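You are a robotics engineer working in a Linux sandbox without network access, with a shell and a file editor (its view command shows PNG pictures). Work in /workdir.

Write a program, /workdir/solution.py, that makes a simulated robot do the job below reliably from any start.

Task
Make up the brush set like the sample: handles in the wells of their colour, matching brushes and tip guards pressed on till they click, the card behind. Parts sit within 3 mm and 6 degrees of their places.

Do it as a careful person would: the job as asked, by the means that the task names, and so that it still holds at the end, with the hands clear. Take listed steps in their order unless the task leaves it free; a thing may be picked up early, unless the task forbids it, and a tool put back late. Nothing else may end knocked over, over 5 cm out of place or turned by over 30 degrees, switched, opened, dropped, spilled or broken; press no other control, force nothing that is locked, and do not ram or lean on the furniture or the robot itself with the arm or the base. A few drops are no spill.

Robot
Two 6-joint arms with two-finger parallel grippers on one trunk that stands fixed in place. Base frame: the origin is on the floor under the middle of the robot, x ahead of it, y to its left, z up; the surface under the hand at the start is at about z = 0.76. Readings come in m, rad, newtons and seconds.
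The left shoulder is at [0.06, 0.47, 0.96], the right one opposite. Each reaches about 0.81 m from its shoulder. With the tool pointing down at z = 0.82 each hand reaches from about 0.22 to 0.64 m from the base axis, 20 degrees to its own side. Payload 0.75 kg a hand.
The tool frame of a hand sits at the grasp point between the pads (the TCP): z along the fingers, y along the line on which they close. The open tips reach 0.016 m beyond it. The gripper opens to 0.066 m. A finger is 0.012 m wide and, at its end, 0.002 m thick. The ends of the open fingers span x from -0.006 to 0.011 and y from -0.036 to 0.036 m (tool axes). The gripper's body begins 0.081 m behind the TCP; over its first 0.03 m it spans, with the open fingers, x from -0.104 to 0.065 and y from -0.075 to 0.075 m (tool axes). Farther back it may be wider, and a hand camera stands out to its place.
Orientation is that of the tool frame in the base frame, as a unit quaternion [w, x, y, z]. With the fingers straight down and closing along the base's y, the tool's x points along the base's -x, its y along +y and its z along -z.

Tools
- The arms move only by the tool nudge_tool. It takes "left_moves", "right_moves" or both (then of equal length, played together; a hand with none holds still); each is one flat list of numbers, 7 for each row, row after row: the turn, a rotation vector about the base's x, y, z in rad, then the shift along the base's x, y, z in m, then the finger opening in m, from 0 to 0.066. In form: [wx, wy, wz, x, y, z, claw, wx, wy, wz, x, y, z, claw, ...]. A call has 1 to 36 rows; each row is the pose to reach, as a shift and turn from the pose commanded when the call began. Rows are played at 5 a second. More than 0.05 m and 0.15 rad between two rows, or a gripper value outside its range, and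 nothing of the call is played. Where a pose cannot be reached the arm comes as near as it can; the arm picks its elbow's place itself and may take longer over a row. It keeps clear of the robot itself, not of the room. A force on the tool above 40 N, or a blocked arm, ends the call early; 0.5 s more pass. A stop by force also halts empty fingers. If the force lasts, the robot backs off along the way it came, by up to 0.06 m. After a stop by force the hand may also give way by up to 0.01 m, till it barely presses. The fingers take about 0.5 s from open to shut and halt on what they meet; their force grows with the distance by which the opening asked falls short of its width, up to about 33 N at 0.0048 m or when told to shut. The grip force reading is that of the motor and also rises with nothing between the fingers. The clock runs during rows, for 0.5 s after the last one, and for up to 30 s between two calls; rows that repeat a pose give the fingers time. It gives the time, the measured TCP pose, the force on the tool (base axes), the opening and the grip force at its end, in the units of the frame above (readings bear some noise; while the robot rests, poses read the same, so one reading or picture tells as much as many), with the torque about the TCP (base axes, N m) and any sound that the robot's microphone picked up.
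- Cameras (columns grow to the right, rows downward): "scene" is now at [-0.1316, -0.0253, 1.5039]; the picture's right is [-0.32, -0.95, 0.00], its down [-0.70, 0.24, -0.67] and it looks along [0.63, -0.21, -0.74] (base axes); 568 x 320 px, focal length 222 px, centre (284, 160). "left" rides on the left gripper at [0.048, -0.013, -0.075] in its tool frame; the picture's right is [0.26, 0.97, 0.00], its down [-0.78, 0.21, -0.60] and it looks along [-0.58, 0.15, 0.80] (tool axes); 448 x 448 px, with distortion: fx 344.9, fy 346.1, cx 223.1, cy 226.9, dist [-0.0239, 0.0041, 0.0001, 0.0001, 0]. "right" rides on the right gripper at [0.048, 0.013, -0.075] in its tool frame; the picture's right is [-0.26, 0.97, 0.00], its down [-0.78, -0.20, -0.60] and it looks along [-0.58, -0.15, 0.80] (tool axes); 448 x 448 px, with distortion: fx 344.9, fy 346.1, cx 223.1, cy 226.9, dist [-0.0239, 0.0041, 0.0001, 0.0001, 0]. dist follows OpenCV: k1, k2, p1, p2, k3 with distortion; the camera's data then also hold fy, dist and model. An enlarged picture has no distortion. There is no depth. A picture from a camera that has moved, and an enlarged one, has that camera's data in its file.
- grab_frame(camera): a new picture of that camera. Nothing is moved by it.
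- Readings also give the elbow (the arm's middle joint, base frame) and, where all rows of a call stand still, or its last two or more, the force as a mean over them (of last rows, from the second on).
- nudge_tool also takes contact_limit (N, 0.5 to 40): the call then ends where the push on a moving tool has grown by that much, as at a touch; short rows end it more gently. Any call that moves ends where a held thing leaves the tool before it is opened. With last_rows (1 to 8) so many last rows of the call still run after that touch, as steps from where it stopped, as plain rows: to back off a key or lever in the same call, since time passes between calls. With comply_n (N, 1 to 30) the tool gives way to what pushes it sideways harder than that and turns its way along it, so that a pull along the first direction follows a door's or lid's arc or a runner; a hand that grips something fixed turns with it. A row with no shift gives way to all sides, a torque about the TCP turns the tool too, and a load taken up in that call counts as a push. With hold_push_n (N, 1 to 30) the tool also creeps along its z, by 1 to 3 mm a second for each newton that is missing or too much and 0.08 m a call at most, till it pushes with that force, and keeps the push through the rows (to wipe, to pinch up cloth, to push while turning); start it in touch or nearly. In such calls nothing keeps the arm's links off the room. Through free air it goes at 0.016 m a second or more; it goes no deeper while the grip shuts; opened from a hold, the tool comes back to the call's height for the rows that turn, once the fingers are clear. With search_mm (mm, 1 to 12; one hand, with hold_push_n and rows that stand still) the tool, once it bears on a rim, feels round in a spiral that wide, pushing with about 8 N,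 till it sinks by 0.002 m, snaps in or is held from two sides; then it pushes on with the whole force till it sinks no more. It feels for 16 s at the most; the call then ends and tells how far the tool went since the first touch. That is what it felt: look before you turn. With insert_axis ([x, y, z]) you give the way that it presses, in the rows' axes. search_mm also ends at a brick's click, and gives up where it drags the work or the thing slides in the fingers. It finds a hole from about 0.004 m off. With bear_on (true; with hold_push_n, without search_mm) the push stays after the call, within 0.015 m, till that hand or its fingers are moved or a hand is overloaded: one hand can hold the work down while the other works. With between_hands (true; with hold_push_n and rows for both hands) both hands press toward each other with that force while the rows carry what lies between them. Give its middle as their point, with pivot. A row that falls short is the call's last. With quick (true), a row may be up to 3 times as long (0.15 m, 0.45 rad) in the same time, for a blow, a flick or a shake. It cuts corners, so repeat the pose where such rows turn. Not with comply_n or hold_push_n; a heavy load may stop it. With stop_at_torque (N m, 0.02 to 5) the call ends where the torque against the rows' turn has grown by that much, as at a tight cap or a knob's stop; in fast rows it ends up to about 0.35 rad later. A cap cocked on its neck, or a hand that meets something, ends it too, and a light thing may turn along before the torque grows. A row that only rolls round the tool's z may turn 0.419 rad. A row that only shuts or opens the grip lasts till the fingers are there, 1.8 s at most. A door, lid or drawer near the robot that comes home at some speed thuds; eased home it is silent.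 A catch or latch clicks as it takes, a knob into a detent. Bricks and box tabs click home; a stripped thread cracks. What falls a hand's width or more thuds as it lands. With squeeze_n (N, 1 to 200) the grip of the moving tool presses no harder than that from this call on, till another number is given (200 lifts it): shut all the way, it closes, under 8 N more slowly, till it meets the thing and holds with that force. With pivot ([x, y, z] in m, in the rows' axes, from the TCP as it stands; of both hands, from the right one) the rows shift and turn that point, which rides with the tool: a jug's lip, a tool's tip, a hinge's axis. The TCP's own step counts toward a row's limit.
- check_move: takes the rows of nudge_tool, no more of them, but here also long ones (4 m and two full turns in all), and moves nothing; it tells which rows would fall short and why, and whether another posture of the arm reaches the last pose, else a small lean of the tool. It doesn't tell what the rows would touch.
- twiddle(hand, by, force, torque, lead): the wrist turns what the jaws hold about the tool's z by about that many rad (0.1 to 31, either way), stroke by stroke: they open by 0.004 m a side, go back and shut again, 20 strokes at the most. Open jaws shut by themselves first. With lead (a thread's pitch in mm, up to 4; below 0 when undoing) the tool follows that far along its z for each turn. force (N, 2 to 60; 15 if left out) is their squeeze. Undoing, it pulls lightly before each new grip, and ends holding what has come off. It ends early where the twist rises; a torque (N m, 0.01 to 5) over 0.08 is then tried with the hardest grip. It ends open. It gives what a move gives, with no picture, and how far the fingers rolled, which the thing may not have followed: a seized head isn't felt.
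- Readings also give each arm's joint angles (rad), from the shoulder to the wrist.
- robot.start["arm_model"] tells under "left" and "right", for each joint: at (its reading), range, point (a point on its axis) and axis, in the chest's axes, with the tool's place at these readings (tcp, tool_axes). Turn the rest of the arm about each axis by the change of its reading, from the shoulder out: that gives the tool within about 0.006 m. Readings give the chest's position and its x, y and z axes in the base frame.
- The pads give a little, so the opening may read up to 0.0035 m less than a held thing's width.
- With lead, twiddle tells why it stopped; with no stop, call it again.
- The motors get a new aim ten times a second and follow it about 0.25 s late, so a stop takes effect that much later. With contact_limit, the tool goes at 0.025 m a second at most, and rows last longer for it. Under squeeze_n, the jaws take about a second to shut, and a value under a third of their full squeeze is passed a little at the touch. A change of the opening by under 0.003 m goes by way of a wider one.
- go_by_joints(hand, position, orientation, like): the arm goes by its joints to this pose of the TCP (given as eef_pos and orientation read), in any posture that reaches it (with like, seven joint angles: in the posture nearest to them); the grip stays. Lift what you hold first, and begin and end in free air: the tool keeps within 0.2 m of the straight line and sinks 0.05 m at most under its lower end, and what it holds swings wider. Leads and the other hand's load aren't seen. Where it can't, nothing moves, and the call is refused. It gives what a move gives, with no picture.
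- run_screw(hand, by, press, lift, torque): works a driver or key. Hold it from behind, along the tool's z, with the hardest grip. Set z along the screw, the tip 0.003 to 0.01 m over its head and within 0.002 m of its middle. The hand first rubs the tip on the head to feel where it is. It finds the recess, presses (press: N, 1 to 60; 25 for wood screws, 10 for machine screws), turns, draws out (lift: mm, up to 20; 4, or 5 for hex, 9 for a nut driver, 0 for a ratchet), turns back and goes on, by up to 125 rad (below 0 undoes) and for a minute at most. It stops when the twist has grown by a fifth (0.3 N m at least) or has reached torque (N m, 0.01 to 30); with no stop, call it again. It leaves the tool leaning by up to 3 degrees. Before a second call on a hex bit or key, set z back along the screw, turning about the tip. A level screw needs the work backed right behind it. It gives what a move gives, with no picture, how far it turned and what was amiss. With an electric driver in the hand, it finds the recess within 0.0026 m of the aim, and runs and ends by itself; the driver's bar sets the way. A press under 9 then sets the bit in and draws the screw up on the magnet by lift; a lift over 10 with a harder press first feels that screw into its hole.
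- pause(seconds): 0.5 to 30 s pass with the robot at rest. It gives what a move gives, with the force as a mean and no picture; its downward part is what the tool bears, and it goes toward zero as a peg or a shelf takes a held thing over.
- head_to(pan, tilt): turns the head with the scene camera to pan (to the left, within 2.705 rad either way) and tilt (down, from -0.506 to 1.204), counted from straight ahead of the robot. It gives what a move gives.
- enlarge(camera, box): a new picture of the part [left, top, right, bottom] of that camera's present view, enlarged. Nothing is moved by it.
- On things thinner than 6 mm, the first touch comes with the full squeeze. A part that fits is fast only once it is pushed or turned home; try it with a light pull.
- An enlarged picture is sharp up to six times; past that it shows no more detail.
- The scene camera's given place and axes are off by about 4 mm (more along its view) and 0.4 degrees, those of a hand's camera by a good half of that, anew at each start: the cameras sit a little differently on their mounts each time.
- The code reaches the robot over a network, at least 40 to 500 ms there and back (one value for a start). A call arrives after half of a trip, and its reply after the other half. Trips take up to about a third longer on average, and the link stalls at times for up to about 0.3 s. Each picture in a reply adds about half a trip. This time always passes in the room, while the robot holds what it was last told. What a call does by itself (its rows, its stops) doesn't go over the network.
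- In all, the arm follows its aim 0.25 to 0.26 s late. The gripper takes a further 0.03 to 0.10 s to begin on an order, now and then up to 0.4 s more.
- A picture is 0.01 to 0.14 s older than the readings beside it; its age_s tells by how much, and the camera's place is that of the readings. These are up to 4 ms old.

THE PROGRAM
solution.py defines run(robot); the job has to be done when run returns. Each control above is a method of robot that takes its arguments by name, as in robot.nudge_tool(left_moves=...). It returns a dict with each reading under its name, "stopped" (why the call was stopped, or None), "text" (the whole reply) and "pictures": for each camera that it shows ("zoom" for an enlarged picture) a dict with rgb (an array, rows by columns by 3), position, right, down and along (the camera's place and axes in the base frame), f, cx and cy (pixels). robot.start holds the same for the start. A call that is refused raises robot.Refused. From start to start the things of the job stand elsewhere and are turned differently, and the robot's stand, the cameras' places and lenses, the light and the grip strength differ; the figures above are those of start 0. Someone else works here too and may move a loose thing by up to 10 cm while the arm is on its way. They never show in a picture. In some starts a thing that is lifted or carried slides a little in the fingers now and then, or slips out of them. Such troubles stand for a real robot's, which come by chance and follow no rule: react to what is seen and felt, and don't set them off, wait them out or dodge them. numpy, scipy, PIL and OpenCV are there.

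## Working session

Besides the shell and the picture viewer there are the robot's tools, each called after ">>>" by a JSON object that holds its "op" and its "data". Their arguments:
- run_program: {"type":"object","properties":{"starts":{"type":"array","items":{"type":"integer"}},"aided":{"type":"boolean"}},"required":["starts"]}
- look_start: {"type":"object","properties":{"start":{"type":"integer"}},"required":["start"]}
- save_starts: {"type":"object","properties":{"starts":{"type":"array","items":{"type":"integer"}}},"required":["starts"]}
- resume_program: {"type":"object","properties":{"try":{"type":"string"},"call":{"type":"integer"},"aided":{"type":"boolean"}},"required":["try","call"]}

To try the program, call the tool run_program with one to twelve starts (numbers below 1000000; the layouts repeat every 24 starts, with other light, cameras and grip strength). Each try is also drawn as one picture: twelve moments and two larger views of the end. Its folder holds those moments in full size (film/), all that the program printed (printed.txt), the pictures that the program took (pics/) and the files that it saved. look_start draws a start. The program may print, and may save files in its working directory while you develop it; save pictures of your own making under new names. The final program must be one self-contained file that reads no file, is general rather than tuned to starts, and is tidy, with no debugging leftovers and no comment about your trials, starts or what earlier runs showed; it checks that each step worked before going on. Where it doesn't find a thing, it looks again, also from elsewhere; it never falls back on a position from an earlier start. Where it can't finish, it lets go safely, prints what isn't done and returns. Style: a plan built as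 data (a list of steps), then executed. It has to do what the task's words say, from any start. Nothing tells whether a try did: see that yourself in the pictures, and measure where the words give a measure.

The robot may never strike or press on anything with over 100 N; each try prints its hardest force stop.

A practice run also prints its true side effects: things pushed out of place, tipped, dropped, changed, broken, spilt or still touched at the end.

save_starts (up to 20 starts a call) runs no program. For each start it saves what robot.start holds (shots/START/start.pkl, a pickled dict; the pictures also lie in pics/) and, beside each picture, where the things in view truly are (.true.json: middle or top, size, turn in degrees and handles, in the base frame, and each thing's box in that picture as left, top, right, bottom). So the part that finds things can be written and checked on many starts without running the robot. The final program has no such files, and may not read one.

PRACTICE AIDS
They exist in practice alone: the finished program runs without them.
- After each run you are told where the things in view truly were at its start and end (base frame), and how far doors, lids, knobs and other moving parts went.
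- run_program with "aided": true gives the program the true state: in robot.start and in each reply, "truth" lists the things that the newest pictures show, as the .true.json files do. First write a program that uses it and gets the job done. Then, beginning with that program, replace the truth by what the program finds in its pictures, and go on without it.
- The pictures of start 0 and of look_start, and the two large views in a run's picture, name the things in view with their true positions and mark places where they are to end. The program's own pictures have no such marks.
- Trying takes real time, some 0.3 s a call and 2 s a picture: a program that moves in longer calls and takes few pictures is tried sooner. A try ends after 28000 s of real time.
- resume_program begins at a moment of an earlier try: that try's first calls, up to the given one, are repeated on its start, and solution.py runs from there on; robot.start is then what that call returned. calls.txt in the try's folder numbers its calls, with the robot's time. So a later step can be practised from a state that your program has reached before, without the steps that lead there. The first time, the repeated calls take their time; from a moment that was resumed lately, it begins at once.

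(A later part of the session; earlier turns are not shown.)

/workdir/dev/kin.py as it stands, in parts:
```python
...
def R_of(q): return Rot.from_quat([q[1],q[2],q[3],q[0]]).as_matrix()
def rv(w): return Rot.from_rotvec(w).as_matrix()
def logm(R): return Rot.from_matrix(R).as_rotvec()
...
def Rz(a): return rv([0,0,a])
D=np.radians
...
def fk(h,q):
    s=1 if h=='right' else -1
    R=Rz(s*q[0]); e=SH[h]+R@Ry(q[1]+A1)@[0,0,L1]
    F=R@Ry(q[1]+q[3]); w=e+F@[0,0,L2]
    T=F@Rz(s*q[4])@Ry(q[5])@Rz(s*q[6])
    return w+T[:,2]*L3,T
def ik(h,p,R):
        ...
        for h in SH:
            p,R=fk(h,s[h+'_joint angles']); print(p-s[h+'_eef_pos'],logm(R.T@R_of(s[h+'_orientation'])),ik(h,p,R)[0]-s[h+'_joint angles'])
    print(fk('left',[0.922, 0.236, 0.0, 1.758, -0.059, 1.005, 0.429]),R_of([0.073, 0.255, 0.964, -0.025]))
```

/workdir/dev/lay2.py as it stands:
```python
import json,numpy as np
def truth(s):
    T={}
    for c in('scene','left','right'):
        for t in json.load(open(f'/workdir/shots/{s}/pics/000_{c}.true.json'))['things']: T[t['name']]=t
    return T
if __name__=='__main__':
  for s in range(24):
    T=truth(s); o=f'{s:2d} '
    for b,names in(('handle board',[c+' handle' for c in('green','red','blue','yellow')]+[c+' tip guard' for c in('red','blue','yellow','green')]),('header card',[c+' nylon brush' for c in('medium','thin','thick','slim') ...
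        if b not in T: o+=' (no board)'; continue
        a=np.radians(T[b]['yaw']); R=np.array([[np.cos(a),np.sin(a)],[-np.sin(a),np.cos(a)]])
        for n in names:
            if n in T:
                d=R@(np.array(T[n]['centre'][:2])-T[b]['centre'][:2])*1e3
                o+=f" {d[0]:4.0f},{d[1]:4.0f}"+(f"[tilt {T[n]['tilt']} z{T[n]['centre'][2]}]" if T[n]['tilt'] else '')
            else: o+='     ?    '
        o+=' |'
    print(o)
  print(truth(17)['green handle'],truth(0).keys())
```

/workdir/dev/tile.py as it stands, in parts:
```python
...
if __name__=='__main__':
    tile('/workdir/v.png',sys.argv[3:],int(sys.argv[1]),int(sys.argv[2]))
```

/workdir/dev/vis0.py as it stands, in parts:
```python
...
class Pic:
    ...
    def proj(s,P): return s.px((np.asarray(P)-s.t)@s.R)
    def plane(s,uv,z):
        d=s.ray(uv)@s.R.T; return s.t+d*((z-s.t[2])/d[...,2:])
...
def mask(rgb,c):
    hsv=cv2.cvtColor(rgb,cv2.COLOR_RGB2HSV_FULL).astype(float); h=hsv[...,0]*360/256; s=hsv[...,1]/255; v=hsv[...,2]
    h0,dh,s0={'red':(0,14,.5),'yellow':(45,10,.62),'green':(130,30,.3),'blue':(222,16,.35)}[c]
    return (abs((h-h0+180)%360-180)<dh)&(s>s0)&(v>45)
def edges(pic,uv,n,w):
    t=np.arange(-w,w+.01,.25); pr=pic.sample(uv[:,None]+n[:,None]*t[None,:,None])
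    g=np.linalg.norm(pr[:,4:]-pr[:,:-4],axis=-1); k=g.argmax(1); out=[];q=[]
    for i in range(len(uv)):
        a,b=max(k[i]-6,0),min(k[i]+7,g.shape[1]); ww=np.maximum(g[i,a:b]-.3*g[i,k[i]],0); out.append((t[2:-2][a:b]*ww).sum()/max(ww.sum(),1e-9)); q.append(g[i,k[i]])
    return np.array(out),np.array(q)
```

>>> {"op": "run_program", "data": {"starts": [0,1,4], "aided": true}}

```text
start 0: the program ran to its end; ended at 101 s after 97 calls; force stops 0; side effects: none; picture: runs/006_start0/film.png
truly, at the start (base frame, m): empty brush stand middle [0.407, -0.146, 0.778], turned 155.0 degrees; red handle middle [0.454, 0.103, 0.809], turned -90.0 degrees; yellow handle middle [0.455, 0.211, 0.809], turned -90.0 degrees; green handle middle [0.454, 0.049, 0.809], turned -90.0 degrees; blue handle middle [0.455, 0.157, 0.809], turned -90.0 degrees; header card middle [0.501, -0.406, 0.826], turned -82.0 degrees; thin nylon brush middle [0.389, -0.394, 0.837], turned -82.0 degrees; red tip guard middle [0.365, 0.065, 0.777], turned 93.0 degrees; slim nylon brush middle [0.403, -0.501, 0.837], turned -82.0 degrees; yellow tip guard middle [0.379, 0.172, 0.777], turned -46.0 degrees; medium nylon brush middle [0.381, -0.341, 0.837], turned -82.0 degrees; green tip guard middle [0.36, 0.212, 0.777], turned -90.0 degrees; thick nylon brush middle [0.396, -0.448, 0.837], turned -82.0 degrees; blue tip guard middle [0.359, 0.104, 0.777], turned -90.0 degrees; brush board middle [0.442, -0.414, 0.772], turned -82.0 degrees; handle board middle [0.409, 0.13, 0.77], turned -90.0 degrees
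truly, at the end (base frame, m): empty brush stand middle [0.407, -0.146, 0.778], turned 155.0 degrees; red handle middle [0.454, 0.103, 0.809], turned -90.0 degrees; yellow handle middle [0.455, 0.211, 0.809], turned -90.0 degrees; green handle middle [0.454, 0.049, 0.809], turned -90.0 degrees; blue handle middle [0.455, 0.157, 0.809], turned -90.0 degrees; header card middle [0.501, -0.406, 0.826], turned -82.0 degrees; thin nylon brush middle [0.389, -0.394, 0.837], turned -82.0 degrees; slim nylon brush middle [0.403, -0.501, 0.837], turned -82.0 degrees; medium nylon brush middle [0.381, -0.341, 0.837], turned -82.0 degrees; thick nylon brush middle [0.396, -0.448, 0.837], turned -82.0 degrees; brush board middle [0.442, -0.414, 0.772], turned -82.0 degrees; handle board middle [0.409, 0.13, 0.77], turned -90.0 degrees; bench drawer middle [0.408, -0.07, 0.669], slid to 0.0 (shut 0.0, open 0.25); half-bald tube brush middle [0.61, 0.015, 0.768], turned -90.0 degrees; dotted arm cloth middle [0.61, -0.292, 0.766], its own corners [[0.547, -0.159, 0.763], [0.575, -0.431, 0.763], [0.58, -0.432, 0.769], [0.553, -0.161, 0.769]], 53% lying open; hairpin wire middle [0.689, -0.278, 0.76], turned -81.0 degrees
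truly, parts that move: bench drawer slides from 0 (shut) to 250 (open) mm: 0 at the start, 0 to 0 on the way, 0 at the end
.0491  0.9674] err mm [  0.2   1.6 -15.1] deg [ 1.3  0.8 -0.1] F [0.5, -0.1, 0.3] g 0.066 0.0 q [1.059, 0.665, 0.0, 0.909, 0.012, 1.253, 0.003] None []
 left t 84.8 p [ 0.3448 -0.0486  0.9669] err mm [  0.5   2.  -15.9] deg [1.6 0.7 0.2] F [-0.8, 4.0, -2.9] g 0.066 0.0 q [1.065, 0.665, 0.0, 0.909, 0.012, 1.264, 0.017] None []
 left t 85.8 p [ 0.3427 -0.0493  0.967 ] err mm [  1.8   1.2 -16.1] deg [1.3 0.7 0.1] F [3.3, -5.9, 0.2] g 0.066 0.1 q [1.065, 0.665, 0.0, 0.909, 0.023, 1.265, 0.019] None []
 left t 86.8 p [ 0.3386 -0.0484  0.9655] err mm [  1.1   1.9 -17.9] deg [ 1.8  0.7 -0.1] F [-0.7, 1.2, -1.9] g 0.066 0.0 q [1.07, 0.665, 0.0, 0.913, 0.024, 1.278, 0.024] None []
 left t 87.8 p [ 0.3355 -0.0495  0.9648] err mm [  1.4   0.7 -18.9] deg [ 1.6  0.5 -0.2] F [3.2, -6.0, 1.1] g 0.066 0.1 q [1.073, 0.665, 0.0, 0.915, 0.03, 1.278, 0.028] None []
 left t 88.7 p [ 0.3316 -0.0498  0.9644] err mm [  0.9   0.2 -19.7] deg [1.7 0.6 0.1] F [4.2, -7.2, -0.7] g 0.066 0.0 q [1.077, 0.665, 0.0, 0.916, 0.035, 1.285, 0.04] None []
J left t 90.1 p [ 0.4095 -0.0048  1.012 ] err mm [  1.   2. -10.] deg [1.1 0.8 0.5] F [-9.3, 11.3, -5.0] g 0.066 0.0 q [0.86, 0.74, 0.0, 0.63, 0.222, 1.527, -0.691] None []
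pause left t 91.2 p [ 0.4094 -0.0051  1.0123] err mm [ 0.9  1.7 -9.7] deg [1.1 0.6 0.3] F [-8.5, 11.3, -4.8] g 0.066 0.1 q [0.862, 0.744, 0.0, 0.625, 0.222, 1.531, -0.696] None []
J left t 93.2 p [ 0.2696 -0.0665  0.987 ] err mm [ -1.1  -1.1 -22. ] deg [2.3 0.8 0. ] F [3.3, -14.1, 2.6] g 0.066 0.1 q [1.299, 0.606, 0.0, 0.97, -0.305, 1.297, 0.801] None []
pause left t 94.3 p [ 0.2697 -0.0661  0.9872] err mm [ -1.   -0.7 -21.8] deg [2.3 0.7 0. ] F [3.2, -14.1, 1.3] g 0.066 0.1 q [1.299, 0.604, 0.0, 0.976, -0.307, 1.292, 0.801] None []
J left t 96.3 p [0.3039 0.0356 0.9462] err mm [ -1.    0.3 -14.5] deg [1.8 1.  0.2] F [4.0, -7.3, -1.4] g 0.066 0.0 q [1.061, 0.175, 0.0, 1.887, -0.014, 0.419, 0.017] None []
pause left t 97.4 p [0.3038 0.0358 0.9461] err mm [ -1.1   0.5 -14.6] deg [1.8 1.  0.2] F [4.1, -7.1, 0.0] g 0.066 0.0 q [1.061, 0.175, 0.0, 1.888, -0.014, 0.419, 0.017] None []
J left t 99.9 p [ 0.3478 -0.0421  1.023 ] err mm [ -0.8   0.3 -10.2] deg [ 1.1  0.6 -0. ] F [-7.4, 12.7, -5.2] g 0.066 0.1 q [1.059, 0.773, 0.0, 0.517, 0.0, 1.614, 0.0] None []
pause left t 101.0 p [ 0.3478 -0.0422  1.0232] err mm [ -0.8   0.2 -10. ] deg [ 1.1  0.6 -0. ] F [-7.0, 12.2, -5.5] g 0.066 0.1 q [1.059, 0.773, 0.0, 0.515, 0.0, 1.614, 0.0] None []
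real 167.32388496398926 1798054840.3459928

start 1: the program ran to its end; ended at 121 s after 97 calls; force stops 0; side effects: none; picture: runs/006_start1/film.png
truly, at the start (base frame, m): empty brush stand middle [0.444, -0.119, 0.778], turned -42.0 degrees; red handle middle [0.469, 0.091, 0.809], turned -89.0 degrees; yellow handle middle [0.467, 0.199, 0.809], turned -89.0 degrees; green handle middle [0.47, 0.037, 0.809], turned -89.0 degrees; blue handle middle [0.468, 0.145, 0.809], turned -89.0 degrees; header card middle [0.461, -0.378, 0.826], turned -91.0 degrees; thin nylon brush middle [0.351, -0.349, 0.837], turned -91.0 degrees; red tip guard middle [0.375, 0.035, 0.777], turned -89.0 degrees; slim nylon brush middle [0.349, -0.457, 0.837], turned -91.0 degrees; yellow tip guard middle [0.373, 0.143, 0.777], turned -89.0 degrees; medium nylon brush middle [0.353, -0.295, 0.837], turned -91.0 degrees; green tip guard middle [0.372, 0.197, 0.777], turned -89.0 degrees; thick nylon brush middle [0.35, -0.403, 0.837], turned -91.0 degrees; blue tip guard middle [0.374, 0.089, 0.777], turned -89.0 degrees; handle board middle [0.424, 0.117, 0.77], turned -89.0 degrees; bench drawer middle [0.408, -0.07, 0.669], slid to 0.0 (shut 0.0, open 0.25)
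truly, at the end (base frame, m): empty brush stand middle [0.444, -0.119, 0.778], turned -42.0 degrees; red handle middle [0.469, 0.091, 0.809], turned -89.0 degrees; yellow handle middle [0.467, 0.199, 0.809], turned -89.0 degrees; green handle middle [0.47, 0.037, 0.809], turned -89.0 degrees; blue handle middle [0.468, 0.145, 0.809], turned -89.0 degrees; header card middle [0.461, -0.378, 0.826], turned -91.0 degrees; thin nylon brush middle [0.351, -0.349, 0.837], turned -91.0 degrees; slim nylon brush middle [0.349, -0.457, 0.837], turned -91.0 degrees; medium nylon brush middle [0.353, -0.295, 0.837], turned -91.0 degrees; thick nylon brush middle [0.35, -0.403, 0.837], turned -91.0 degrees; brush board middle [0.401, -0.377, 0.772], turned -91.0 degrees; handle board middle [0.424, 0.117, 0.77], turned -89.0 degrees; half-bald tube brush middle [0.61, 0.015, 0.768], turned -90.0 degrees; bench drawer middle [0.408, -0.07, 0.669], slid to 0.0 (shut 0.0, open 0.25); dotted arm cloth middle [0.61, -0.292, 0.766], its own corners [[0.547, -0.159, 0.763], [0.575, -0.431, 0.763], [0.58, -0.432, 0.769], [0.553, -0.161, 0.769]], 53% lying open; blue rod lock knob middle [0.719, 0.264, 0.996], turned to -0.0 degrees (shut 0.0, open 120.0)
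truly, parts that move: bench drawer slides from 0 (shut) to 250 (open) mm: 0 at the start, 0 to 0 on the way, 0 at the end; black feeder lever turns from 0 (shut) to 8 (open) degrees: -0 at the start, -0 to -0 on the way, -0 at the end; blue rod lock knob turns from 0 (shut) to 120 (open) degrees: -0 at the start, -0 to -0 on the way, -0 at the end
 -14.4] deg [1.4 0.2 0.2] F [2.8, -4.7, 1.3] g 0.0661 0.1 q [0.997, 0.656, 0.0, 0.925, 0.002, 1.246, 0.01] None []
 left t 100.8 p [ 0.3769 -0.0256  0.9624] err mm [  1.6   2.2 -20.3] deg [1.8 1.1 0. ] F [1.1, -1.6, -1.0] g 0.0661 0.1 q [0.997, 0.656, 0.0, 0.941, 0.016, 1.25, 0.012] None []
 left t 102.0 p [ 0.3732 -0.0261  0.9621] err mm [  1.3   1.8 -20.9] deg [ 1.9  1.  -0.1] F [1.1, -1.9, -0.8] g 0.0661 0.0 q [1.002, 0.656, 0.0, 0.941, 0.019, 1.258, 0.017] None []
 left t 103.2 p [ 0.3705 -0.027   0.9622] err mm [  2.    0.9 -21.1] deg [ 2.   0.7 -0.3] F [5.2, -9.6, 0.3] g 0.0661 0.2 q [1.005, 0.656, 0.0, 0.941, 0.023, 1.26, 0.021] None []
 left t 104.3 p [ 0.3661 -0.0261  0.9608] err mm [  1.    1.9 -22.9] deg [1.9 1.  0.1] F [5.9, -7.6, 0.2] g 0.0661 0.1 q [1.007, 0.648, 0.0, 0.956, 0.031, 1.26, 0.031] None []
 left t 105.5 p [ 0.3633 -0.0253  0.9607] err mm [  1.6   2.7 -23.3] deg [ 2.2  0.9 -0. ] F [2.8, -2.8, -3.0] g 0.0661 0.0 q [1.011, 0.648, 0.0, 0.956, 0.035, 1.272, 0.035] None []
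J left t 107.1 p [0.4373 0.0227 1.0121] err mm [ 0.8  2.7 -9.9] deg [1.2 0.8 0.5] F [-9.2, 9.2, -4.3] g 0.0661 0.1 q [0.796, 0.714, 0.0, 0.677, 0.22, 1.51, -0.696] None []
pause left t 108.3 p [0.4372 0.0224 1.012 ] err mm [  0.7   2.4 -10. ] deg [1.2 0.7 0.1] F [0.6, 0.3, 0.8] g 0.0661 0.1 q [0.796, 0.714, 0.0, 0.677, 0.222, 1.508, -0.705] None []
J left t 110.9 p [ 0.3022 -0.0481  0.987 ] err mm [ -0.6  -0.7 -22. ] deg [ 2.4  1.2 -0.2] F [4.7, -13.2, 2.5] g 0.0661 0.1 q [1.234, 0.592, 0.0, 0.995, -0.302, 1.292, 0.799] None []
pause left t 112.2 p [ 0.3019 -0.0476  0.9866] err mm [ -0.9  -0.2 -22.4] deg [ 2.4  1.2 -0. ] F [5.1, -13.3, 1.9] g 0.0661 0.1 q [1.234, 0.586, 0.0, 1.004, -0.304, 1.285, 0.805] None []
J left t 114.6 p [0.3288 0.056  0.9465] err mm [ -1.6   0.7 -14.2] deg [ 1.8  1.  -0.2] F [4.0, -6.6, -0.9] g 0.0661 0.0 q [0.995, 0.161, 0.0, 1.904, -0.005, 0.414, 0.002] None []
pause left t 115.9 p [0.3286 0.0563 0.9463] err mm [ -1.8   1.  -14.4] deg [ 1.7  0.9 -0.2] F [2.3, -4.9, -0.4] g 0.0661 0.0 q [0.995, 0.159, 0.0, 1.908, -0.005, 0.41, 0.002] None []
J left t 118.8 p [ 0.3778 -0.0194  1.0232] err mm [ -1.2  -0.  -10. ] deg [ 0.9  0.5 -0.2] F [-6.3, 10.2, -4.2] g 0.0661 0.1 q [0.995, 0.73, 0.0, 0.593, 0.0, 1.574, -0.002] None []
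pause left t 120.0 p [ 0.3778 -0.0194  1.0232] err mm [ -1.2  -0.  -10. ] deg [ 0.9  0.5 -0.2] F [-4.0, 8.1, -3.1] g 0.0661 0.1 q [0.995, 0.731, 0.0, 0.593, 0.0, 1.574, -0.002] None []
real 191.2653489112854 1798054842.157794

start 4: the program ran to its end; ended at 105 s after 97 calls; force stops 0; side effects: none; picture: runs/006_start4/film.png
truly, at the start (base frame, m): empty brush stand middle [0.401, -0.151, 0.778], turned 53.0 degrees; red handle middle [0.505, 0.071, 0.809], turned -88.0 degrees; yellow handle middle [0.502, 0.179, 0.809], turned -88.0 degrees; green handle middle [0.507, 0.017, 0.809], turned -88.0 degrees; blue handle middle [0.503, 0.125, 0.809], turned -88.0 degrees; header card middle [0.47, -0.394, 0.826], turned -92.0 degrees; thin nylon brush middle [0.36, -0.363, 0.837], turned -92.0 degrees; red tip guard middle [0.412, 0.014, 0.777], turned -88.0 degrees; slim nylon brush middle [0.357, -0.471, 0.837], turned -92.0 degrees; yellow tip guard middle [0.4, 0.102, 0.777], turned 95.0 degrees; medium nylon brush middle [0.362, -0.309, 0.837], turned -92.0 degrees; green tip guard middle [0.407, 0.176, 0.777], turned -88.0 degrees; thick nylon brush middle [0.359, -0.417, 0.837], turned -92.0 degrees; blue tip guard middle [0.41, 0.068, 0.777], turned -88.0 degrees; handle board middle [0.459, 0.096, 0.77], turned -88.0 degrees; brush board middle [0.41, -0.392, 0.772], turned -92.0 degrees
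truly, at the end (base frame, m): empty brush stand middle [0.401, -0.151, 0.778], turned 53.0 degrees; red handle middle [0.505, 0.071, 0.809], turned -88.0 degrees; yellow handle middle [0.502, 0.179, 0.809], turned -88.0 degrees; green handle middle [0.507, 0.017, 0.809], turned -88.0 degrees; blue handle middle [0.503, 0.125, 0.809], turned -88.0 degrees; header card middle [0.474, -0.394, 0.826], turned -93.0 degrees; thin nylon brush middle [0.365, -0.362, 0.837], turned -93.0 degrees; slim nylon brush middle [0.36, -0.469, 0.837], turned -93.0 degrees; medium nylon brush middle [0.368, -0.308, 0.837], turned -86.0 degrees; thick nylon brush middle [0.362, -0.415, 0.837], turned -93.0 degrees; brush board middle [0.414, -0.391, 0.772], turned -93.0 degrees; handle board middle [0.459, 0.096, 0.77], turned -88.0 degrees; bench drawer middle [0.408, -0.07, 0.669], slid to 0.0 (shut 0.0, open 0.25); half-bald tube brush middle [0.61, 0.015, 0.768], turned -90.0 degrees; dotted arm cloth middle [0.61, -0.292, 0.766], its own corners [[0.547, -0.159, 0.763], [0.575, -0.431, 0.763], [0.58, -0.432, 0.769], [0.553, -0.161, 0.769]], 53% lying open; hairpin wire middle [0.689, -0.278, 0.76], turned -81.0 degrees
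truly, parts that move: bench drawer slides from 0 (shut) to 250 (open) mm: 0 at the start, 0 to 0 on the way, 0 at the end
 err mm [  0.1   2.8 -12.6] deg [1.6 0.6 0.1] F [-4.9, 9.1, -2.8] g 0.066 0.1 q [1.073, 0.67, 0.0, 0.894, 0.005, 1.267, 0.01] None []
 left t 87.9 p [ 0.3411 -0.0538  0.9697] err mm [  1.7   1.2 -13.1] deg [ 1.2  0.6 -0. ] F [1.9, -3.4, 2.0] g 0.066 0.0 q [1.073, 0.67, 0.0, 0.894, 0.016, 1.267, 0.012] None []
 left t 88.9 p [ 0.3377 -0.0533  0.9692] err mm [  1.8   1.5 -13.9] deg [ 1.3  0.5 -0. ] F [0.5, -1.1, -0.8] g 0.066 0.0 q [1.077, 0.67, 0.0, 0.894, 0.019, 1.276, 0.016] None []
 left t 89.9 p [ 0.3353 -0.0542  0.9692] err mm [  2.8   0.4 -14.2] deg [ 1.1  0.5 -0.2] F [0.6, -1.3, -0.2] g 0.066 0.0 q [1.079, 0.67, 0.0, 0.894, 0.028, 1.279, 0.019] None []
 left t 91.0 p [ 0.3309 -0.0542  0.9688] err mm [  1.8   0.2 -15. ] deg [1.5 0.4 0.1] F [2.4, -3.1, -0.3] g 0.066 0.0 q [1.084, 0.67, 0.0, 0.894, 0.03, 1.29, 0.033] None []
 left t 92.0 p [ 0.3275 -0.0541  0.9667] err mm [  1.8   0.1 -17.4] deg [1.5 0.7 0. ] F [4.5, -7.6, 0.5] g 0.066 0.1 q [1.086, 0.67, 0.0, 0.899, 0.038, 1.292, 0.037] None []
J left t 93.3 p [ 0.4055 -0.0094  1.0119] err mm [  1.5   2.5 -10.1] deg [1.2 0.6 0.5] F [-10.0, 9.8, -3.5] g 0.066 0.1 q [0.873, 0.754, 0.0, 0.607, 0.22, 1.538, -0.689] None []
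pause left t 94.5 p [ 0.4051 -0.0098  1.012 ] err mm [  1.1   2.1 -10. ] deg [1.2 0.6 0.4] F [-8.2, 10.1, -3.8] g 0.066 0.1 q [0.873, 0.754, 0.0, 0.604, 0.22, 1.539, -0.689] None []
J left t 96.6 p [ 0.2648 -0.0697  0.9862] err mm [ -0.8  -0.8 -22.8] deg [ 2.3  1.2 -0.2] F [4.0, -13.4, 1.6] g 0.066 0.0 q [1.306, 0.614, 0.0, 0.958, -0.295, 1.3, 0.792] None []
pause left t 97.7 p [ 0.2649 -0.0694  0.9864] err mm [ -0.7  -0.5 -22.6] deg [ 2.3  1.2 -0.2] F [3.5, -13.0, 1.4] g 0.066 0.0 q [1.306, 0.613, 0.0, 0.96, -0.297, 1.299, 0.792] None []
J left t 99.8 p [0.2999 0.0319 0.9453] err mm [ -0.9   0.5 -15.4] deg [ 1.9  0.9 -0.2] F [3.9, -7.1, -1.5] g 0.066 0.0 q [1.07, 0.18, 0.0, 1.881, -0.003, 0.417, -0.002] None []
pause left t 100.9 p [0.2998 0.0322 0.9451] err mm [ -1.    0.8 -15.6] deg [ 1.9  0.9 -0.2] F [3.8, -6.2, 0.0] g 0.066 0.1 q [1.07, 0.18, 0.0, 1.885, -0.003, 0.415, -0.002] None []
J left t 103.5 p [ 0.3442 -0.0453  1.023 ] err mm [  0.5   1.4 -10.2] deg [1.  0.4 0. ] F [-5.8, 11.4, -4.7] g 0.066 0.0 q [1.068, 0.78, 0.0, 0.503, -0.002, 1.618, -0.002] None []
pause left t 104.6 p [ 0.3441 -0.0455  1.023 ] err mm [  0.4   1.2 -10.2] deg [1.  0.4 0. ] F [-6.3, 12.2, -4.3] g 0.066 0.1 q [1.068, 0.78, 0.0, 0.501, -0.002, 1.62, -0.002] None []
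real 173.73729610443115 1798054839.270395
```

```bash
cd /workdir/dev && cat > t2.py <<'E'
from kin import *
import pickle
np.set_printoptions(linewidth=200,suppress=True)
import matplotlib; matplotlib.use('Agg'); import matplotlib.pyplot as plt
fig,ax=plt.subplots(3,6,figsize=(20,10))
for s in(0,1,4):
    rec=pickle.load(open(f'/workdir/runs/006_start{s}/rec.pkl','rb'))
    for b in range(len(rec)//17):
        R=rec[b*17:b*17+17]; h=R[0][0]
        qc=np.array([r[1] for r in R]); q=np.array([r[2][h+'_joint angles'] for r in R])
        for k,j in enumerate((0,1,3,4,5,6)):
            ax[b,k].plot((qc[:,j]-qc[8,j])*1e3,(q[:,j]-qc[:,j])*1e3,'.-'); ax[b,k].set_title(f'{h} j{j}')
plt.tight_layout(); plt.savefig('/workdir/v.png',dpi=80)
E
python3 t2.py || echo nomatplotlib; grep -c . ../runs/006_start4/printed.txt; grep -E "^(J right|no|refused)" ../runs/006_start4/printed.txt | cut -c1-220
```

```text
nomatplotlib
82
J right t 3.5 p [ 0.385  -0.1645  0.9259] err mm [-4.5 -2.7 -5.6] deg [-0.8  1.  -0.1] F [-4.3, -4.1, -0.4] g 0.066 0.1 q [0.754, 0.374, 0.0, 1.508, 0.002, 1.285, 0.002] None []
J right t 24.0 p [ 0.3613 -0.1555  0.9133] err mm [ -0.7  -2.4 -13.4] deg [-1.5  1.5  0. ] F [4.0, 6.1, -0.7] g 0.066 0.0 q [0.864, 0.29, 0.0, 1.691, -0.14, 1.08, 0.866] None []
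J right t 27.4 p [ 0.3937 -0.1919  0.9136] err mm [ -2.6  -2.1 -13.1] deg [-1.2  1.3 -0.3] F [1.6, 1.6, -1.8] g 0.066 0.1 q [0.639, 0.284, 0.0, 1.698, 0.14, 1.073, -0.867] None []
J right t 31.4 p [ 0.3881 -0.1419  0.9254] err mm [-2.1 -2.4 -6.1] deg [-0.6  0.5  0.2] F [-5.1, -5.2, -1.4] g 0.066 0.2 q [0.785, 0.429, 0.0, 1.421, 0.0, 1.306, 1.6] None []
J right t 35.7 p [ 0.4093 -0.1707  0.9325] err mm [ -3.5  -1.6 -18.2] deg [-1.6  1.8 -0.3] F [0.6, 0.3, -3.9] g 0.066 0.1 q [0.709, 0.426, 0.0, 1.401, -0.002, 1.354, -1.435] None []
J right t 38.9 p [ 0.3429 -0.207   0.9322] err mm [-0.3 -1.9 -9.8] deg [-1.   1.2 -0.1] F [4.6, 4.3, -1.0] g 0.066 0.1 q [0.749, -0.009, 0.0, 2.059, 0.0, 0.77, -0.002] None []
J right t 42.3 p [ 0.3104 -0.1574  0.896 ] err mm [-0.  -1.5 -2. ] deg [-0.5  0.5 -0.1] F [0.0, 0.4, 3.2] g 0.066 0.1 q [1.15, 0.147, 0.0, 2.098, -0.805, 0.778, 1.651] None []
J right t 62.6 p [ 0.2137 -0.1624  0.8942] err mm [-0.  -1.3 -8.3] deg [-1.1  0.6 -0.2] F [-0.5, 5.5, -2.8] g 0.066 0.0 q [1.564, 0.147, 0.0, 2.265, -1.073, 1.038, 2.234] None []
J right t 67.7 p [ 0.3615 -0.2698  0.8978] err mm [-3.3  0.2 -8.3] deg [-0.7  1.6  0.4] F [3.8, 0.8, -2.7] g 0.066 0.0 q [0.286, 0.01, 0.0, 2.318, 1.002, 0.691, -1.751] None []
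J right t 71.1 p [ 0.3501 -0.351   1.0394] err mm [  0.1  -1.  -10.6] deg [-0.4  1.6 -0.1] F [1.1, 0.5, -2.9] g 0.066 0.0 q [0.387, -0.129, 0.0, 1.787, 0.003, 1.513, 0.038] None []Traceback (most recent call last):
  File "/workdir/dev/t2.py", line 4, in <module>
    import matplotlib; matplotlib.use('Agg'); import matplotlib.pyplot as plt
    ^^^^^^^^^^^^^^^^^
ModuleNotFoundError: No module named 'matplotlib'
```

```bash
cd /workdir/dev && cat > t2.py <<'E'
from kin import *
import pickle
np.set_printoptions(linewidth=200,suppress=True)
for b in range(3):
  for j in (0,1,3,4,5,6):
    for s in(0,1):
        rec=pickle.load(open(f'/workdir/runs/006_start{s}/rec.pkl','rb'))
        R=rec[b*17:b*17+17]; h=R[0][0]
        qc=np.array([r[1] for r in R]); q=np.array([r[2][h+'_joint angles'] for r in R])
        print(b,h,j,s,' '.join(f'{x:4.0f}' for x in (q[:,j]-qc[:,j])*1e3))
E
python3 t2.py
```

```text
0 right 0 0   -3   -0    3    2    5    3    3   -1    2   -1   -3   -4   -5   -5   -1   -4   -5
0 right 0 1    3    1    4    2    1   -1    2    0    3    0   -3   -6   -4   -3   -5   -6   -2
0 right 1 0   29   26   23   20   17   14   11    8   12   15   16   19   22   25   28   31   29
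0 right 1 1   27   22   19   16   13   10    9    6    6    9   12   15   18   21   24   26   29
0 right 3 0    8   11   12   13    7    9   10   11    5    2   -1    5    6    3    0   -2    4
0 right 3 1    4    8    8    9    4    5    8   11   12    9    8    5    2    6   11   10    7
0 right 4 0   -3    4    7    6    1    6    3    5    1   -5   -6   -0    1    1   -5   -6   -2
0 right 4 1   -7    1    3    6    3    4    5    7    1   -5   -4   -3   -6   -6   -5   -1   -3
0 right 5 0   -7    2    3    2    6    7    4    5   11    5   -1   -5   -8   -3   -6   -3   -6
0 right 5 1    2    8   12   11    9   13    3    6    3   -3   -0   -5   -2   -8   -9   -9   -5
0 right 6 0   -0   -4    2   -1    5    4    1   -7   -1    2   -4   -1   -6   -8    2   -4   -3
0 right 6 1    4    4   -0    2   -2   -1    3   -3    1   -5   -4  -10   -2   -6   -2   -4   -3
1 right 0 0   -4   -1    2    3    4    4    1    3    4    1   -4   -3   -3   -2   -5   -5   -3
1 right 0 1   -1    4    2    1    4    4    3    3    4    1   -2   -1   -1   -4   -7   -5   -8
1 right 1 0   24   21   18   15   12    9    6    5    3    6    9   12   15   17   20   23   26
1 right 1 1   25   20   17   14   11    8    9    7   10   13   16   19   22   25   26   27   25
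1 right 3 0    0    3    6    9    8    9   12   12   13   10    7    4    1    0   -1   -3   -4
1 right 3 1    7   10   13    9   12    4    6    7    6    3    2   -1    1    0    1    3    0
1 right 4 0    2    5    6    5   11   10    5    8    8    6    2    4    0    3    2    1    2
1 right 4 1   -8   -0    6   12    4   10   12   17    7    1   -0    3    2    5    4   -2    2
1 right 5 0   -7   -1    3   -1    5    4    1    3    1   -4  -10   -2   -4   -0   -2   -3   -0
1 right 5 1   -6   -0    2    1    4   10    9   11    8   -1   -5   -1   -3   -2   -8   -2   -6
1 right 6 0  -10   -1    5    3   -2   -5    1    2   -2   -8   -6   -6   -2   -6   -9   -8   -9
1 right 6 1    6    7    4   -4    4   -4   -5   -6   -5   -1   -1   -6   -3   -9  -10    0  -11
2 left 0 0    2    4    5    1    4    2    1    4    2   -1   -1   -4   -1   -4   -2   -2   -1
2 left 0 1    1    4    4    3    4    4    3    3    2   -1   -4   -1   -4   -2   -2   -3   -2
2 left 1 0   35   30   27   24   21   18   15   12    9   14   17   18   21   24   27   30   33
2 left 1 1   30   27   24   21   18   19   18   15   20   23   26   29   32   35   38   33   36
2 left 3 0    2    7   10   11    9    3    5    8   11    9   12   10    7    4    5    4    2
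2 left 3 1  -11   -8   -5   -2    1   -4   -1    2   -6   -4   -5   -8    5    2   -1   11    8
2 left 4 0   -5    1   -0    1   -0    2    1    2    5   -1   -4    2   -4    1   -4   -4   -5
2 left 4 1   -5   -1    2    6    5   -1   -1   -1   -2   -3   -4   -8   -0   -3   -5   -3   -5
2 left 5 0   -6   -3    4   -2    4   14    9   -1    4   -4  -10   -4    1   -4    3   -3   -2
2 left 5 1    9   12    7   13    9   16    5    4   12    6    5    4    2    4   -0   -6   -0
2 left 6 0    0    4    7    1    7    0    3    7   -1    0   -1   -7    1   -3   -4   -6    0
2 left 6 1    0    6    0    1    3    7   -1    2    5   -3   -7    0   -4   -5   -7   -3   -5
```

```bash
cd /workdir/dev && cat >> kin.py <<'E'
def jac(h,q):
    p,R=fk(h,q); J=[]
    for j in(0,1,3,4,5,6):
        d=np.array(q,float); d[j]+=1e-6; p2,R2=fk(h,d); J.append(np.r_[p2-p,logm(R2@R.T)]/1e-6)
    return np.array(J).T
E
cat > t2.py <<'E'
from kin import *
import pickle
np.set_printoptions(linewidth=200,suppress=True)
for b in (0,1):
    rec=pickle.load(open(f'/workdir/runs/006_start0/rec.pkl','rb'))
    R=rec[b*17:b*17+17]; h=R[0][0]
    qc=np.array([r[1] for r in R]); q=np.array([r[2][h+'_joint angles'] for r in R])
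    q2=np.array([ik(h,r[2][h+'_eef_pos'],R_of(r[2][h+'_orientation']))[0] for r in R])
    tau=np.array([jac(h,x).T@np.r_[r[2][h+'_contact_force'],r[2][h+'_ft_torque']] for x,r in zip(q,R)])
    for k,j in enumerate((0,1,3,4,5,6)):
        print(b,j,'err',' '.join(f'{x:5.0f}' for x in (q[:,j]-qc[:,j])*1e3))
        print(b,j,'mov',' '.join(f'{x:5.0f}' for x in (q2[:,j]-q2[8,j])*1e3))
        print(b,j,'tau',' '.join(f'{x:5.2f}' for x in tau[:,k]))
E
python3 t2.py
```

```text
0 0 err    -3    -0     3     2     5     3     3    -1     2    -1    -3    -4    -5    -5    -1    -4    -5
0 0 mov    19    19    17    15    14     8     6     0     0    -0     2     2     4     8    15    16    16
0 0 tau  0.12  0.08 -0.09  0.02 -0.35 -0.61  0.09 -0.45  0.65  0.16  0.22 -0.17 -0.19 -0.14  0.29  0.07 -0.03
0 1 err    29    26    23    20    17    14    11     8    12    15    16    19    22    25    28    31    29
0 1 mov    -7    -6    -6    -6    -7    -8    -8    -7     0     0    -1     0    -1    -1    -3    -3    -6
0 1 tau  0.34  0.77  0.63  0.39  0.78  0.97  0.50  0.58  0.57  0.06 -0.27 -0.17 -0.04  0.62 -0.28 -0.43  0.42
0 3 err     8    11    12    13     7     9    10    11     5     2    -1     5     6     3     0    -2     4
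0 3 mov    27    24    24    21    15    13    13    10     0    -1     0     8    12    12    14    15    23
0 3 tau -1.60  0.11  0.50  0.94  1.64  1.82  1.74  2.39  1.89  0.81 -0.70 -1.17 -1.27 -0.67 -1.97 -2.25 -2.01
0 4 err    -3     4     7     6     1     6     3     5     1    -5    -6    -0     1     1    -5    -6    -2
0 4 mov    44    48    43    37    26    24    15    10     0     0     7    20    25    30    29    35    46
0 4 tau  0.03  0.02 -0.00  0.09 -0.06 -0.19  0.11 -0.10  0.36  0.05  0.07 -0.13 -0.07 -0.12  0.10 -0.07 -0.04
0 5 err    -7     2     3     2     6     7     4     5    11     5    -1    -5    -8    -3    -6    -3    -6
0 5 mov    28    32    29    22    19    13     4    -0     0     0    -0     2     6    17    18    26    30
0 5 tau -1.51 -0.17  0.20  0.63  0.98  1.03  1.20  1.62  1.25  0.55 -0.45 -0.92 -1.07 -0.94 -1.50 -1.63 -1.85
0 6 err    -0    -4     2    -1     5     4     1    -7    -1     2    -4    -1    -6    -8     2    -4    -3
0 6 mov    48    37    37    26    27    21    13    -3     0     6     6    14    16    23    36    37    44
0 6 tau -0.03 -0.01  0.03  0.03  0.01  0.06  0.04  0.01  0.03 -0.02 -0.03 -0.01 -0.02 -0.02 -0.03 -0.01 -0.02
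1 0 err    -4    -1     2     3     4     4     1     3     4     1    -4    -3    -3    -2    -5    -5    -3
1 0 mov    17    17    18    14    14    10     5     4     0     0    -0     2     5     9     9    13    18
1 0 tau  0.43  0.32 -0.01  0.13 -0.30 -0.66 -0.16 -0.57 -0.35 -0.13 -0.12  0.05  0.46  0.26  0.44  0.44  0.62
1 1 err    24    21    18    15    12     9     6     5     3     6     9    12    15    17    20    23    26
1 1 mov    -3    -4    -4    -4    -4    -3    -3    -2     0     0    -1    -0    -0    -1    -1    -1    -2
1 1 tau  0.43  0.19  0.21  0.71  0.45  0.35  0.14  0.16  0.14  0.24 -0.28  0.17  0.07  0.20 -0.09  0.14  0.63
1 3 err     0     3     6     9     8     9    12    12    13    10     7     4     1     0    -1    -3    -4
1 3 mov    11    13    12    11     8     8     4     4     0    -1     1     0     0     3     4     7     8
1 3 tau -1.73 -0.83  0.02  0.18  1.38  1.62  1.15  1.64  1.59  0.94 -0.27  0.33 -0.80 -0.26 -1.15 -1.39 -1.26
1 4 err     2     5     6     5    11    10     5     8     8     6     2     4     0     3     2     1     2
1 4 mov    44    38    32    27    26    15    10     4     0     4     3    15    18    25    30    33    43
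1 4 tau -0.37 -0.02  0.16  0.24  0.33  0.32  0.30  0.35  0.41  0.11 -0.17  0.01 -0.16 -0.03 -0.22 -0.32 -0.23
1 5 err    -7    -1     3    -1     5     4     1     3     1    -4   -10    -2    -4    -0    -2    -3    -0
1 5 mov    41    39    38    27    28    20    12     8     0     1    -1    15    19    30    33    38    47
1 5 tau -1.28 -0.63  0.04 -0.09  0.50  0.84  0.67  0.99  0.95  0.28 -0.07 -0.02 -0.67 -0.42 -0.78 -0.96 -1.16
1 6 err   -10    -1     5     3    -2    -5     1     2    -2    -8    -6    -6    -2    -6    -9    -8    -9
1 6 mov    37    43    45    34    24    20    14    11     0     1     9    13    21    27    31    38    40
1 6 tau -0.06  0.05  0.11  0.09  0.03  0.07  0.05  0.07  0.08 -0.08 -0.04 -0.05 -0.05 -0.03 -0.05 -0.08 -0.07
```

```bash
cd /workdir/dev && cat > t3.py <<'E'
from vis0 import *
from lay2 import truth
np.set_printoptions(linewidth=200,suppress=True)
C=['red','yellow','green','blue']
def fitstand(pic):
    cen={}
    for c in C:
        m=mask(pic.rgb,c).astype(np.uint8); cs,hi=cv2.findContours(m,cv2.RETR_CCOMP,cv2.CHAIN_APPROX_NONE)
        for k,cc in enumerate(cs):
            if hi[0,k,3]>=0 and 60<cv2.contourArea(cc):
                P=pic.plane(cc[:,0].astype(float),0.796); ext=np.ptp(P[:,:2],axis=0)
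                if (ext>0.016).all() and (ext<0.03).all(): cen[c]=P.mean(0)
    if len(cen)<2: return None
    idx=[C.index(c) for c in cen]; P=np.array(list(cen.values()))
    u=P[-1]-P[0]; u/=np.linalg.norm(u); sp=0.048
    o=(P-np.outer((np.array(idx)-1.5)*sp,u)).mean(0)
    R0=Rz(np.arctan2(u[1],u[0]))
    x=np.array([0,0,0,*o])
    uv0=pic.proj(P); M0=np.array([[(i-1.5)*sp,0,0] for i in idx])
    x=least_squares(lambda y:np.r_[(pic.proj(M0@(rv(y[:3])@R0).T+y[3:6])-uv0).ravel(),y[:3]*10],x).x
    a=np.linspace(0,2*np.pi,48,endpoint=False); cir=np.c_[np.cos(a),np.sin(a),0*a]
    def pts(x,dr=0):
        M=np.vstack([cir*(r+dr)+[(i-1.5)*sp,0,0] for i in idx for r in (0.01067,0.0175)])
        return pic.proj(M@(rv(x[:3])@R0).T+x[3:6])
    for w in(4,3,2.5,2.5):
        uv=pts(x); tg=uv.reshape(-1,48,2); tg=(np.roll(tg,1,1)-np.roll(tg,-1,1)).reshape(-1,2); n=np.c_[-tg[:,1],tg[:,0]]; n/=np.linalg.norm(n,axis=1)[:,None]
        d,q=edges(pic,uv,n,w); ok=(q>15)&(uv>3).all(1)&(uv<444).all(1); tar=uv+n*d[:,None]
        r=least_squares(lambda x:((pts(x)-tar)*n).sum(1)[ok],x,loss='cauchy',f_scale=w/6,x_scale=[1,1,1,.1,.1,.1]); x=r.x
    return x[3:],rv(x[:3])@R0,len(idx),np.median(abs(r.fun))
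out=[]
for s in(0,1,4):
    T=truth(s)['empty brush stand']; Rt=Rz(D(T['yaw'])); ot=np.array([*T['centre'][:2],0.796])+Rt@[0,-0.011,0]
    for l in pickle.load(open(f'/workdir/runs/006_start{s}/log.pkl','rb')):
        pic=Pic(l['pic']); f=fitstand(pic); h=l['cam']
        if f is None: print(s,h,'none'); continue
        o,R,n,e=f; dR=Rt@R.T
        p=np.array(l['read'][h+'_eef_pos']); pt=ot+dR@(p-o)
        print(s,h,n,round(e,2),'dp',np.round((pt-p)*1e3,1),'dw',np.degrees(logm(dR)).round(1),l['read'][h+'_joint angles'])
        out.append((s,h,n,e,o,R,p,R_of(l['read'][h+'_orientation']),l['read'][h+'_joint angles'],l.get('qc'),pic.t,pic.R))
pickle.dump(out,open('cal.pkl','wb'))
E
python3 t3.py
```

```text
0 right 4 0.12 dp [-1.   8.2 -3.6] dw [ 0.2 -4.   4.8] [0.752, 0.405, 0.0, 1.461, 0.0, 1.304, 0.0]
0 right 3 0.13 dp [-1.   8.2 -4.3] dw [ 0.5 -3.9  4.7] [0.766, 0.403, 0.0, 1.48, 0.038, 1.326, 0.037]
0 right 3 0.12 dp [-1.1 10.9 -0.4] dw [-0.2 -3.8  5.4] [0.86, 0.314, 0.0, 1.655, -0.136, 1.093, 0.86]
0 right 3 0.12 dp [-2.5  8.8 -3.1] dw [-0.6 -4.2  4.7] [0.641, 0.311, 0.0, 1.66, 0.138, 1.086, -0.871]
0 right 3 0.11 dp [-0.9  6.9 -2.9] dw [-0.5 -3.9  4.6] [0.782, 0.456, 0.0, 1.382, 0.003, 1.321, 1.599]
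0 right 3 0.12 dp [-3.   8.7 -4. ] dw [-0.2 -3.4  4.6] [0.71, 0.456, 0.0, 1.353, -0.003, 1.377, -1.436]
0 right 4 0.13 dp [-2.  10.9  0.7] dw [-0.6 -4.5  5.1] [0.75, 0.017, 0.0, 2.03, -0.002, 0.777, 0.0]
0 right 3 0.14 dp [-8.8 18.7  2. ] dw [-0.7 -2.1  6.6] [1.141, 0.168, 0.0, 2.072, -0.805, 0.775, 1.649]
0 right 4 0.15 dp [-8.2 18.2  2.1] dw [-0.4 -2.   6.6] [1.162, 0.168, 0.0, 2.089, -0.77, 0.817, 1.682]
0 right 2 0.15 dp [-14.6  19.6   1.3] dw [-1.  -0.6  6.6] [1.545, 0.157, 0.0, 2.246, -1.079, 1.035, 2.218]
0 right 2 0.12 dp [-8.   3.6 -6.1] dw [-3.6 -4.5  3.6] [0.293, 0.03, 0.0, 2.293, 1.011, 0.688, -1.752]
0 left 3 0.17 dp [ 2.5 -6.3  0.4] dw [ 1.  -3.1 -1.9] [1.059, 0.667, 0.0, 0.899, 0.002, 1.26, -0.002]
0 left 3 0.18 dp [ 1.7 -6.  -4.2] dw [ 1.2 -2.7 -1.1] [0.862, 0.744, 0.0, 0.625, 0.222, 1.531, -0.696]
0 left 3 0.15 dp [ 2.5 -6.4  4.9] dw [ 0.8 -3.4 -1.9] [1.299, 0.604, 0.0, 0.976, -0.307, 1.292, 0.801]
0 left none
0 left 3 0.19 dp [ 3.6 -5.4  0.2] dw [ 1.  -2.8 -1. ] [1.059, 0.773, 0.0, 0.515, 0.0, 1.614, 0.0]
1 right 4 0.14 dp [-1.4  1.4  0.5] dw [2.9 0.2 2.2] [0.738, 0.562, 0.0, 1.204, 0.0, 1.4, 0.003]
1 right 3 0.12 dp [-1.3  1.6  0.4] dw [3.  0.4 2.1] [0.759, 0.564, 0.0, 1.218, 0.037, 1.431, 0.037]
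1 right 3 0.11 dp [-1.9  0.3 -0.3] dw [1.9 0.5 2.1] [0.84, 0.459, 0.0, 1.435, -0.129, 1.169, 0.84]
1 right 3 0.15 dp [-1.3  1.7  2.2] dw [ 2.6 -0.6  1.6] [0.641, 0.457, 0.0, 1.436, 0.134, 1.166, -0.845]
1 right 3 0.13 dp [-1.4  0.7  0.2] dw [2.2 0.5 2.4] [0.768, 0.628, 0.0, 1.089, 0.003, 1.442, 1.597]
1 right 3 0.12 dp [-2.7  2.6  1.2] dw [2.5 0.6 2.4] [0.702, 0.628, 0.0, 1.068, -0.002, 1.485, -1.435]
1 right 4 0.11 dp [-0.9 -0.4  1.6] dw [ 1.8 -0.5  1.5] [0.74, 0.154, 0.0, 1.857, -0.003, 0.813, -0.003]
1 right 3 0.16 dp [-3.6 -4.2 -3. ] dw [-0.1  1.3  1.5] [1.086, 0.283, 0.0, 1.899, -0.764, 0.796, 1.546]
1 right 4 0.15 dp [-4.  -4.3 -2.4] dw [-0.   1.5  1.6] [1.101, 0.281, 0.0, 1.92, -0.73, 0.826, 1.585]
1 right none
1 right 4 0.13 dp [ 4.2 -5.5  4.1] dw [ 0.7 -2.2 -0.6] [0.346, 0.145, 0.0, 2.14, 0.972, 0.668, -1.651]
1 left 4 0.17 dp [-2.8 -0.   0.9] dw [ 0.4 -1.1  0.8] [0.995, 0.642, 0.0, 0.937, 0.0, 1.244, 0.0]
1 left 3 0.18 dp [-0.7  2.3 -0.5] dw [ 0.5 -0.9  1.1] [0.796, 0.714, 0.0, 0.677, 0.222, 1.508, -0.705]
1 left 4 0.19 dp [-5.2 -3.1  1.3] dw [ 0.1 -1.4  0.6] [1.234, 0.586, 0.0, 1.004, -0.304, 1.285, 0.805]
1 left none
1 left 4 0.18 dp [-2.6  0.2  0.9] dw [ 0.4 -1.1  1.1] [0.995, 0.731, 0.0, 0.593, 0.0, 1.574, -0.002]
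4 right 3 0.13 dp [ 1.6 -3.7 -3.1] dw [-1.   2.6  5.3] [0.754, 0.375, 0.0, 1.506, 0.002, 1.283, 0.002]
4 right 4 0.14 dp [ 1.1 -3.2 -2.6] dw [-0.9  2.7  5.4] [0.768, 0.38, 0.0, 1.515, 0.037, 1.312, 0.03]
4 right 3 0.13 dp [ 5.7 -6.1 -4. ] dw [-2.3  2.6  4.8] [0.864, 0.29, 0.0, 1.691, -0.14, 1.08, 0.866]
4 right 3 0.14 dp [-0.7 -2.7 -3.1] dw [-0.5  1.9  5.5] [0.639, 0.284, 0.0, 1.7, 0.14, 1.072, -0.871]
4 right 4 0.14 dp [ 4.7 -7.1 -3.1] dw [-1.2  2.5  5.3] [0.785, 0.431, 0.0, 1.419, 0.002, 1.307, 1.6]
4 right 3 0.12 dp [-1.9 -6.5 -2.5] dw [-0.5  2.8  5.3] [0.709, 0.426, 0.0, 1.401, -0.002, 1.356, -1.435]
4 right 4 0.11 dp [ 3.3 -3.2 -5.1] dw [-2.5  1.5  4.9] [0.749, -0.009, 0.0, 2.061, 0.0, 0.77, -0.002]
4 right 3 0.14 dp [ 14.5 -10.9  -1.8] dw [-5.2  0.5  2.4] [1.152, 0.148, 0.0, 2.101, -0.81, 0.778, 1.663]
4 right 2 0.13 dp [ 14.5 -10.7  -1.8] dw [-5.3  0.8  2.4] [1.171, 0.143, 0.0, 2.121, -0.773, 0.812, 1.698]
4 right 3 0.17 dp [ 17.5 -10.    2.6] dw [-6.  -1.4  1. ] [1.564, 0.145, 0.0, 2.267, -1.075, 1.042, 2.234]
4 right 3 0.14 dp [2.9 7.  2.5] dw [ 1.1 -1.5  5.3] [0.284, 0.01, 0.0, 2.318, 1.004, 0.689, -1.751]
4 left 3 0.14 dp [-0.6 -0.3 -0.6] dw [ 1.5 -2.3  2.4] [1.072, 0.67, 0.0, 0.892, 0.0, 1.258, 0.0]
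4 left 2 0.22 dp [-0.7  2.4 -2. ] dw [ 2.  -1.8  2.9] [0.873, 0.754, 0.0, 0.604, 0.22, 1.539, -0.689]
4 left 4 0.16 dp [ 0.2 -1.5  1.1] dw [ 0.3 -2.6  2.1] [1.306, 0.613, 0.0, 0.96, -0.297, 1.299, 0.792]
4 left none
4 left 3 0.15 dp [-1.3 -0.5 -0.6] dw [ 1.5 -2.5  3.3] [1.068, 0.78, 0.0, 0.501, -0.002, 1.62, -0.002]
```

```bash
cd /workdir/dev && cat > t4.py <<'E'
from vis0 import *
from lay2 import truth
np.set_printoptions(linewidth=200,suppress=True)
out=pickle.load(open('cal.pkl','rb'))
J=[0,1,3,4,5,6]
for s in(0,1,4):
    T=truth(s)['empty brush stand']
    O=[o for o in out if o[0]==s and o[1]=='right']
    def res(x,show=False):
        Rt=Rz(D(T['yaw'])+x[0]); ot=np.array([*T['centre'][:2],0.796])+Rt@[0,x[1],0]
        r=[]
        for _,h,n,e,o,R,p,Rr,q,qc,ct,cR in O:
            q=ik(h,p,Rr)[0]; q2=q.copy(); q2[J]+=x[2:8]
            p2,R2=fk(h,q2)
            # object in read tool frame -> corrected
            ol=Rr.T@(o-p); Rl=Rr.T@R
            cl=Rr.T@(ct-p)
            ol=cl+x[8:11]+rv(x[11:14])@(ol-cl); Rl=rv(x[11:14])@Rl
            r.append(np.r_[(p2+R2@ol-ot)/1e-3,np.degrees(logm(R2@Rl@Rt.T))/0.3])
        if show: print((np.array(r)*[1,1,1,.3,.3,.3]).round(1))
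        return np.r_[np.ravel(r),x[0]/D(.4),x[2:8]/D(4),x[8:11]/.002,x[11:14]/D(.3)]
    x=least_squares(res,np.zeros(14),x_scale=0.01).x
    print(s,'wellY',x[1].round(4),'dq',np.degrees(x[2:8]).round(1),'mount',(x[8:11]*1e3).round(1),np.degrees(x[11:]).round(2)); res(x,True)
E
python3 t4.py
```

```text
0 wellY -0.0185 dq [ 2.4  0.4 -0.3 -2.9 -2.6 -2.6] mount [-1.6  0.6  2.2] [ 0.05 -0.31 -0.03]
[[-0.1  0.5  0.2 -0.4  0.   0.1]
 [ 0.1 -0.   0.2 -0.5 -0.1  0. ]
 [ 0.1  0.1 -0.3 -0.  -0.   0. ]
 [-0.1  0.   0.1  0.1  0.   0. ]
 [ 0.3  0.4 -0.3  0.  -0.   0.1]
 [-0.  -0.   0.3  0.  -0.2  0.1]
 [-0.2 -0.1  0.3 -0.1  0.1  0. ]
 [-0.3 -0.1  0.2  0.2 -0.   0.1]
 [-0.2 -0.  -0.3  0.1 -0.   0.1]
 [ 0.8 -0.5 -0.6  0.1 -0.1  0.1]
 [ 0.5 -0.8  0.4  0.3  0.4  0.1]]
1 wellY -0.0074 dq [-0.6 -0.4  0.6  2.3 -1.4 -3.3] mount [-0.9 -0.   0.2] [ 0.08 -0.26 -0.02]
[[-0.  -0.3  0.  -0.2  0.1  0. ]
 [-0.  -0.2  0.2 -0.1  0.1 -0. ]
 [ 0.1 -0.3  0.4  0.   0.1 -0. ]
 [ 0.  -0.  -0.1  0.1  0.2  0.1]
 [ 0.  -0.5  0.4  0.2  0.1 -0. ]
 [ 0.1  0.1 -0.5  0.4  0.1 -0. ]
 [ 0.1 -0.1 -0.  -0.1  0.  -0. ]
 [-0.3  0.6  0.4  0.1  0.1 -0. ]
 [ 0.1  0.5 -0.1  0.1  0.  -0.1]
 [-0.2  0.3 -0.8 -0.  -0.2  0. ]]
4 wellY 0.0071 dq [ 0.9  0.5 -0.7  1.1  3.  -5.4] mount [-2.9  2.8  3.5] [ 0.2  -0.02 -0.1 ]
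[[-0.2 -0.5 -0.3 -0.   0.1  0. ]
 [ 0.1 -0.3 -0.2  0.2  0.1  0.1]
 [ 0.1 -0.5 -0.3 -0.1 -0.1  0.1]
 [-0.1 -0.3  0.  -0.   0.   0. ]
 [-0.4 -1.1 -0.6  0.   0.5  0.1]
 [-0.8 -0.5 -0.3 -0.   0.1  0.1]
 [ 0.7 -0.1  0.5  0.1 -0.1  0. ]
 [-0.2  0.3 -0.1  0.  -0.1 -0.1]
 [-0.4  0.4  0.3  0.2 -0.2  0. ]
 [-1.2  0.8 -0.2  0.4  0.2 -0. ]
 [ 0.7 -0.5  1.   0.2 -0.1  0.1]]
```

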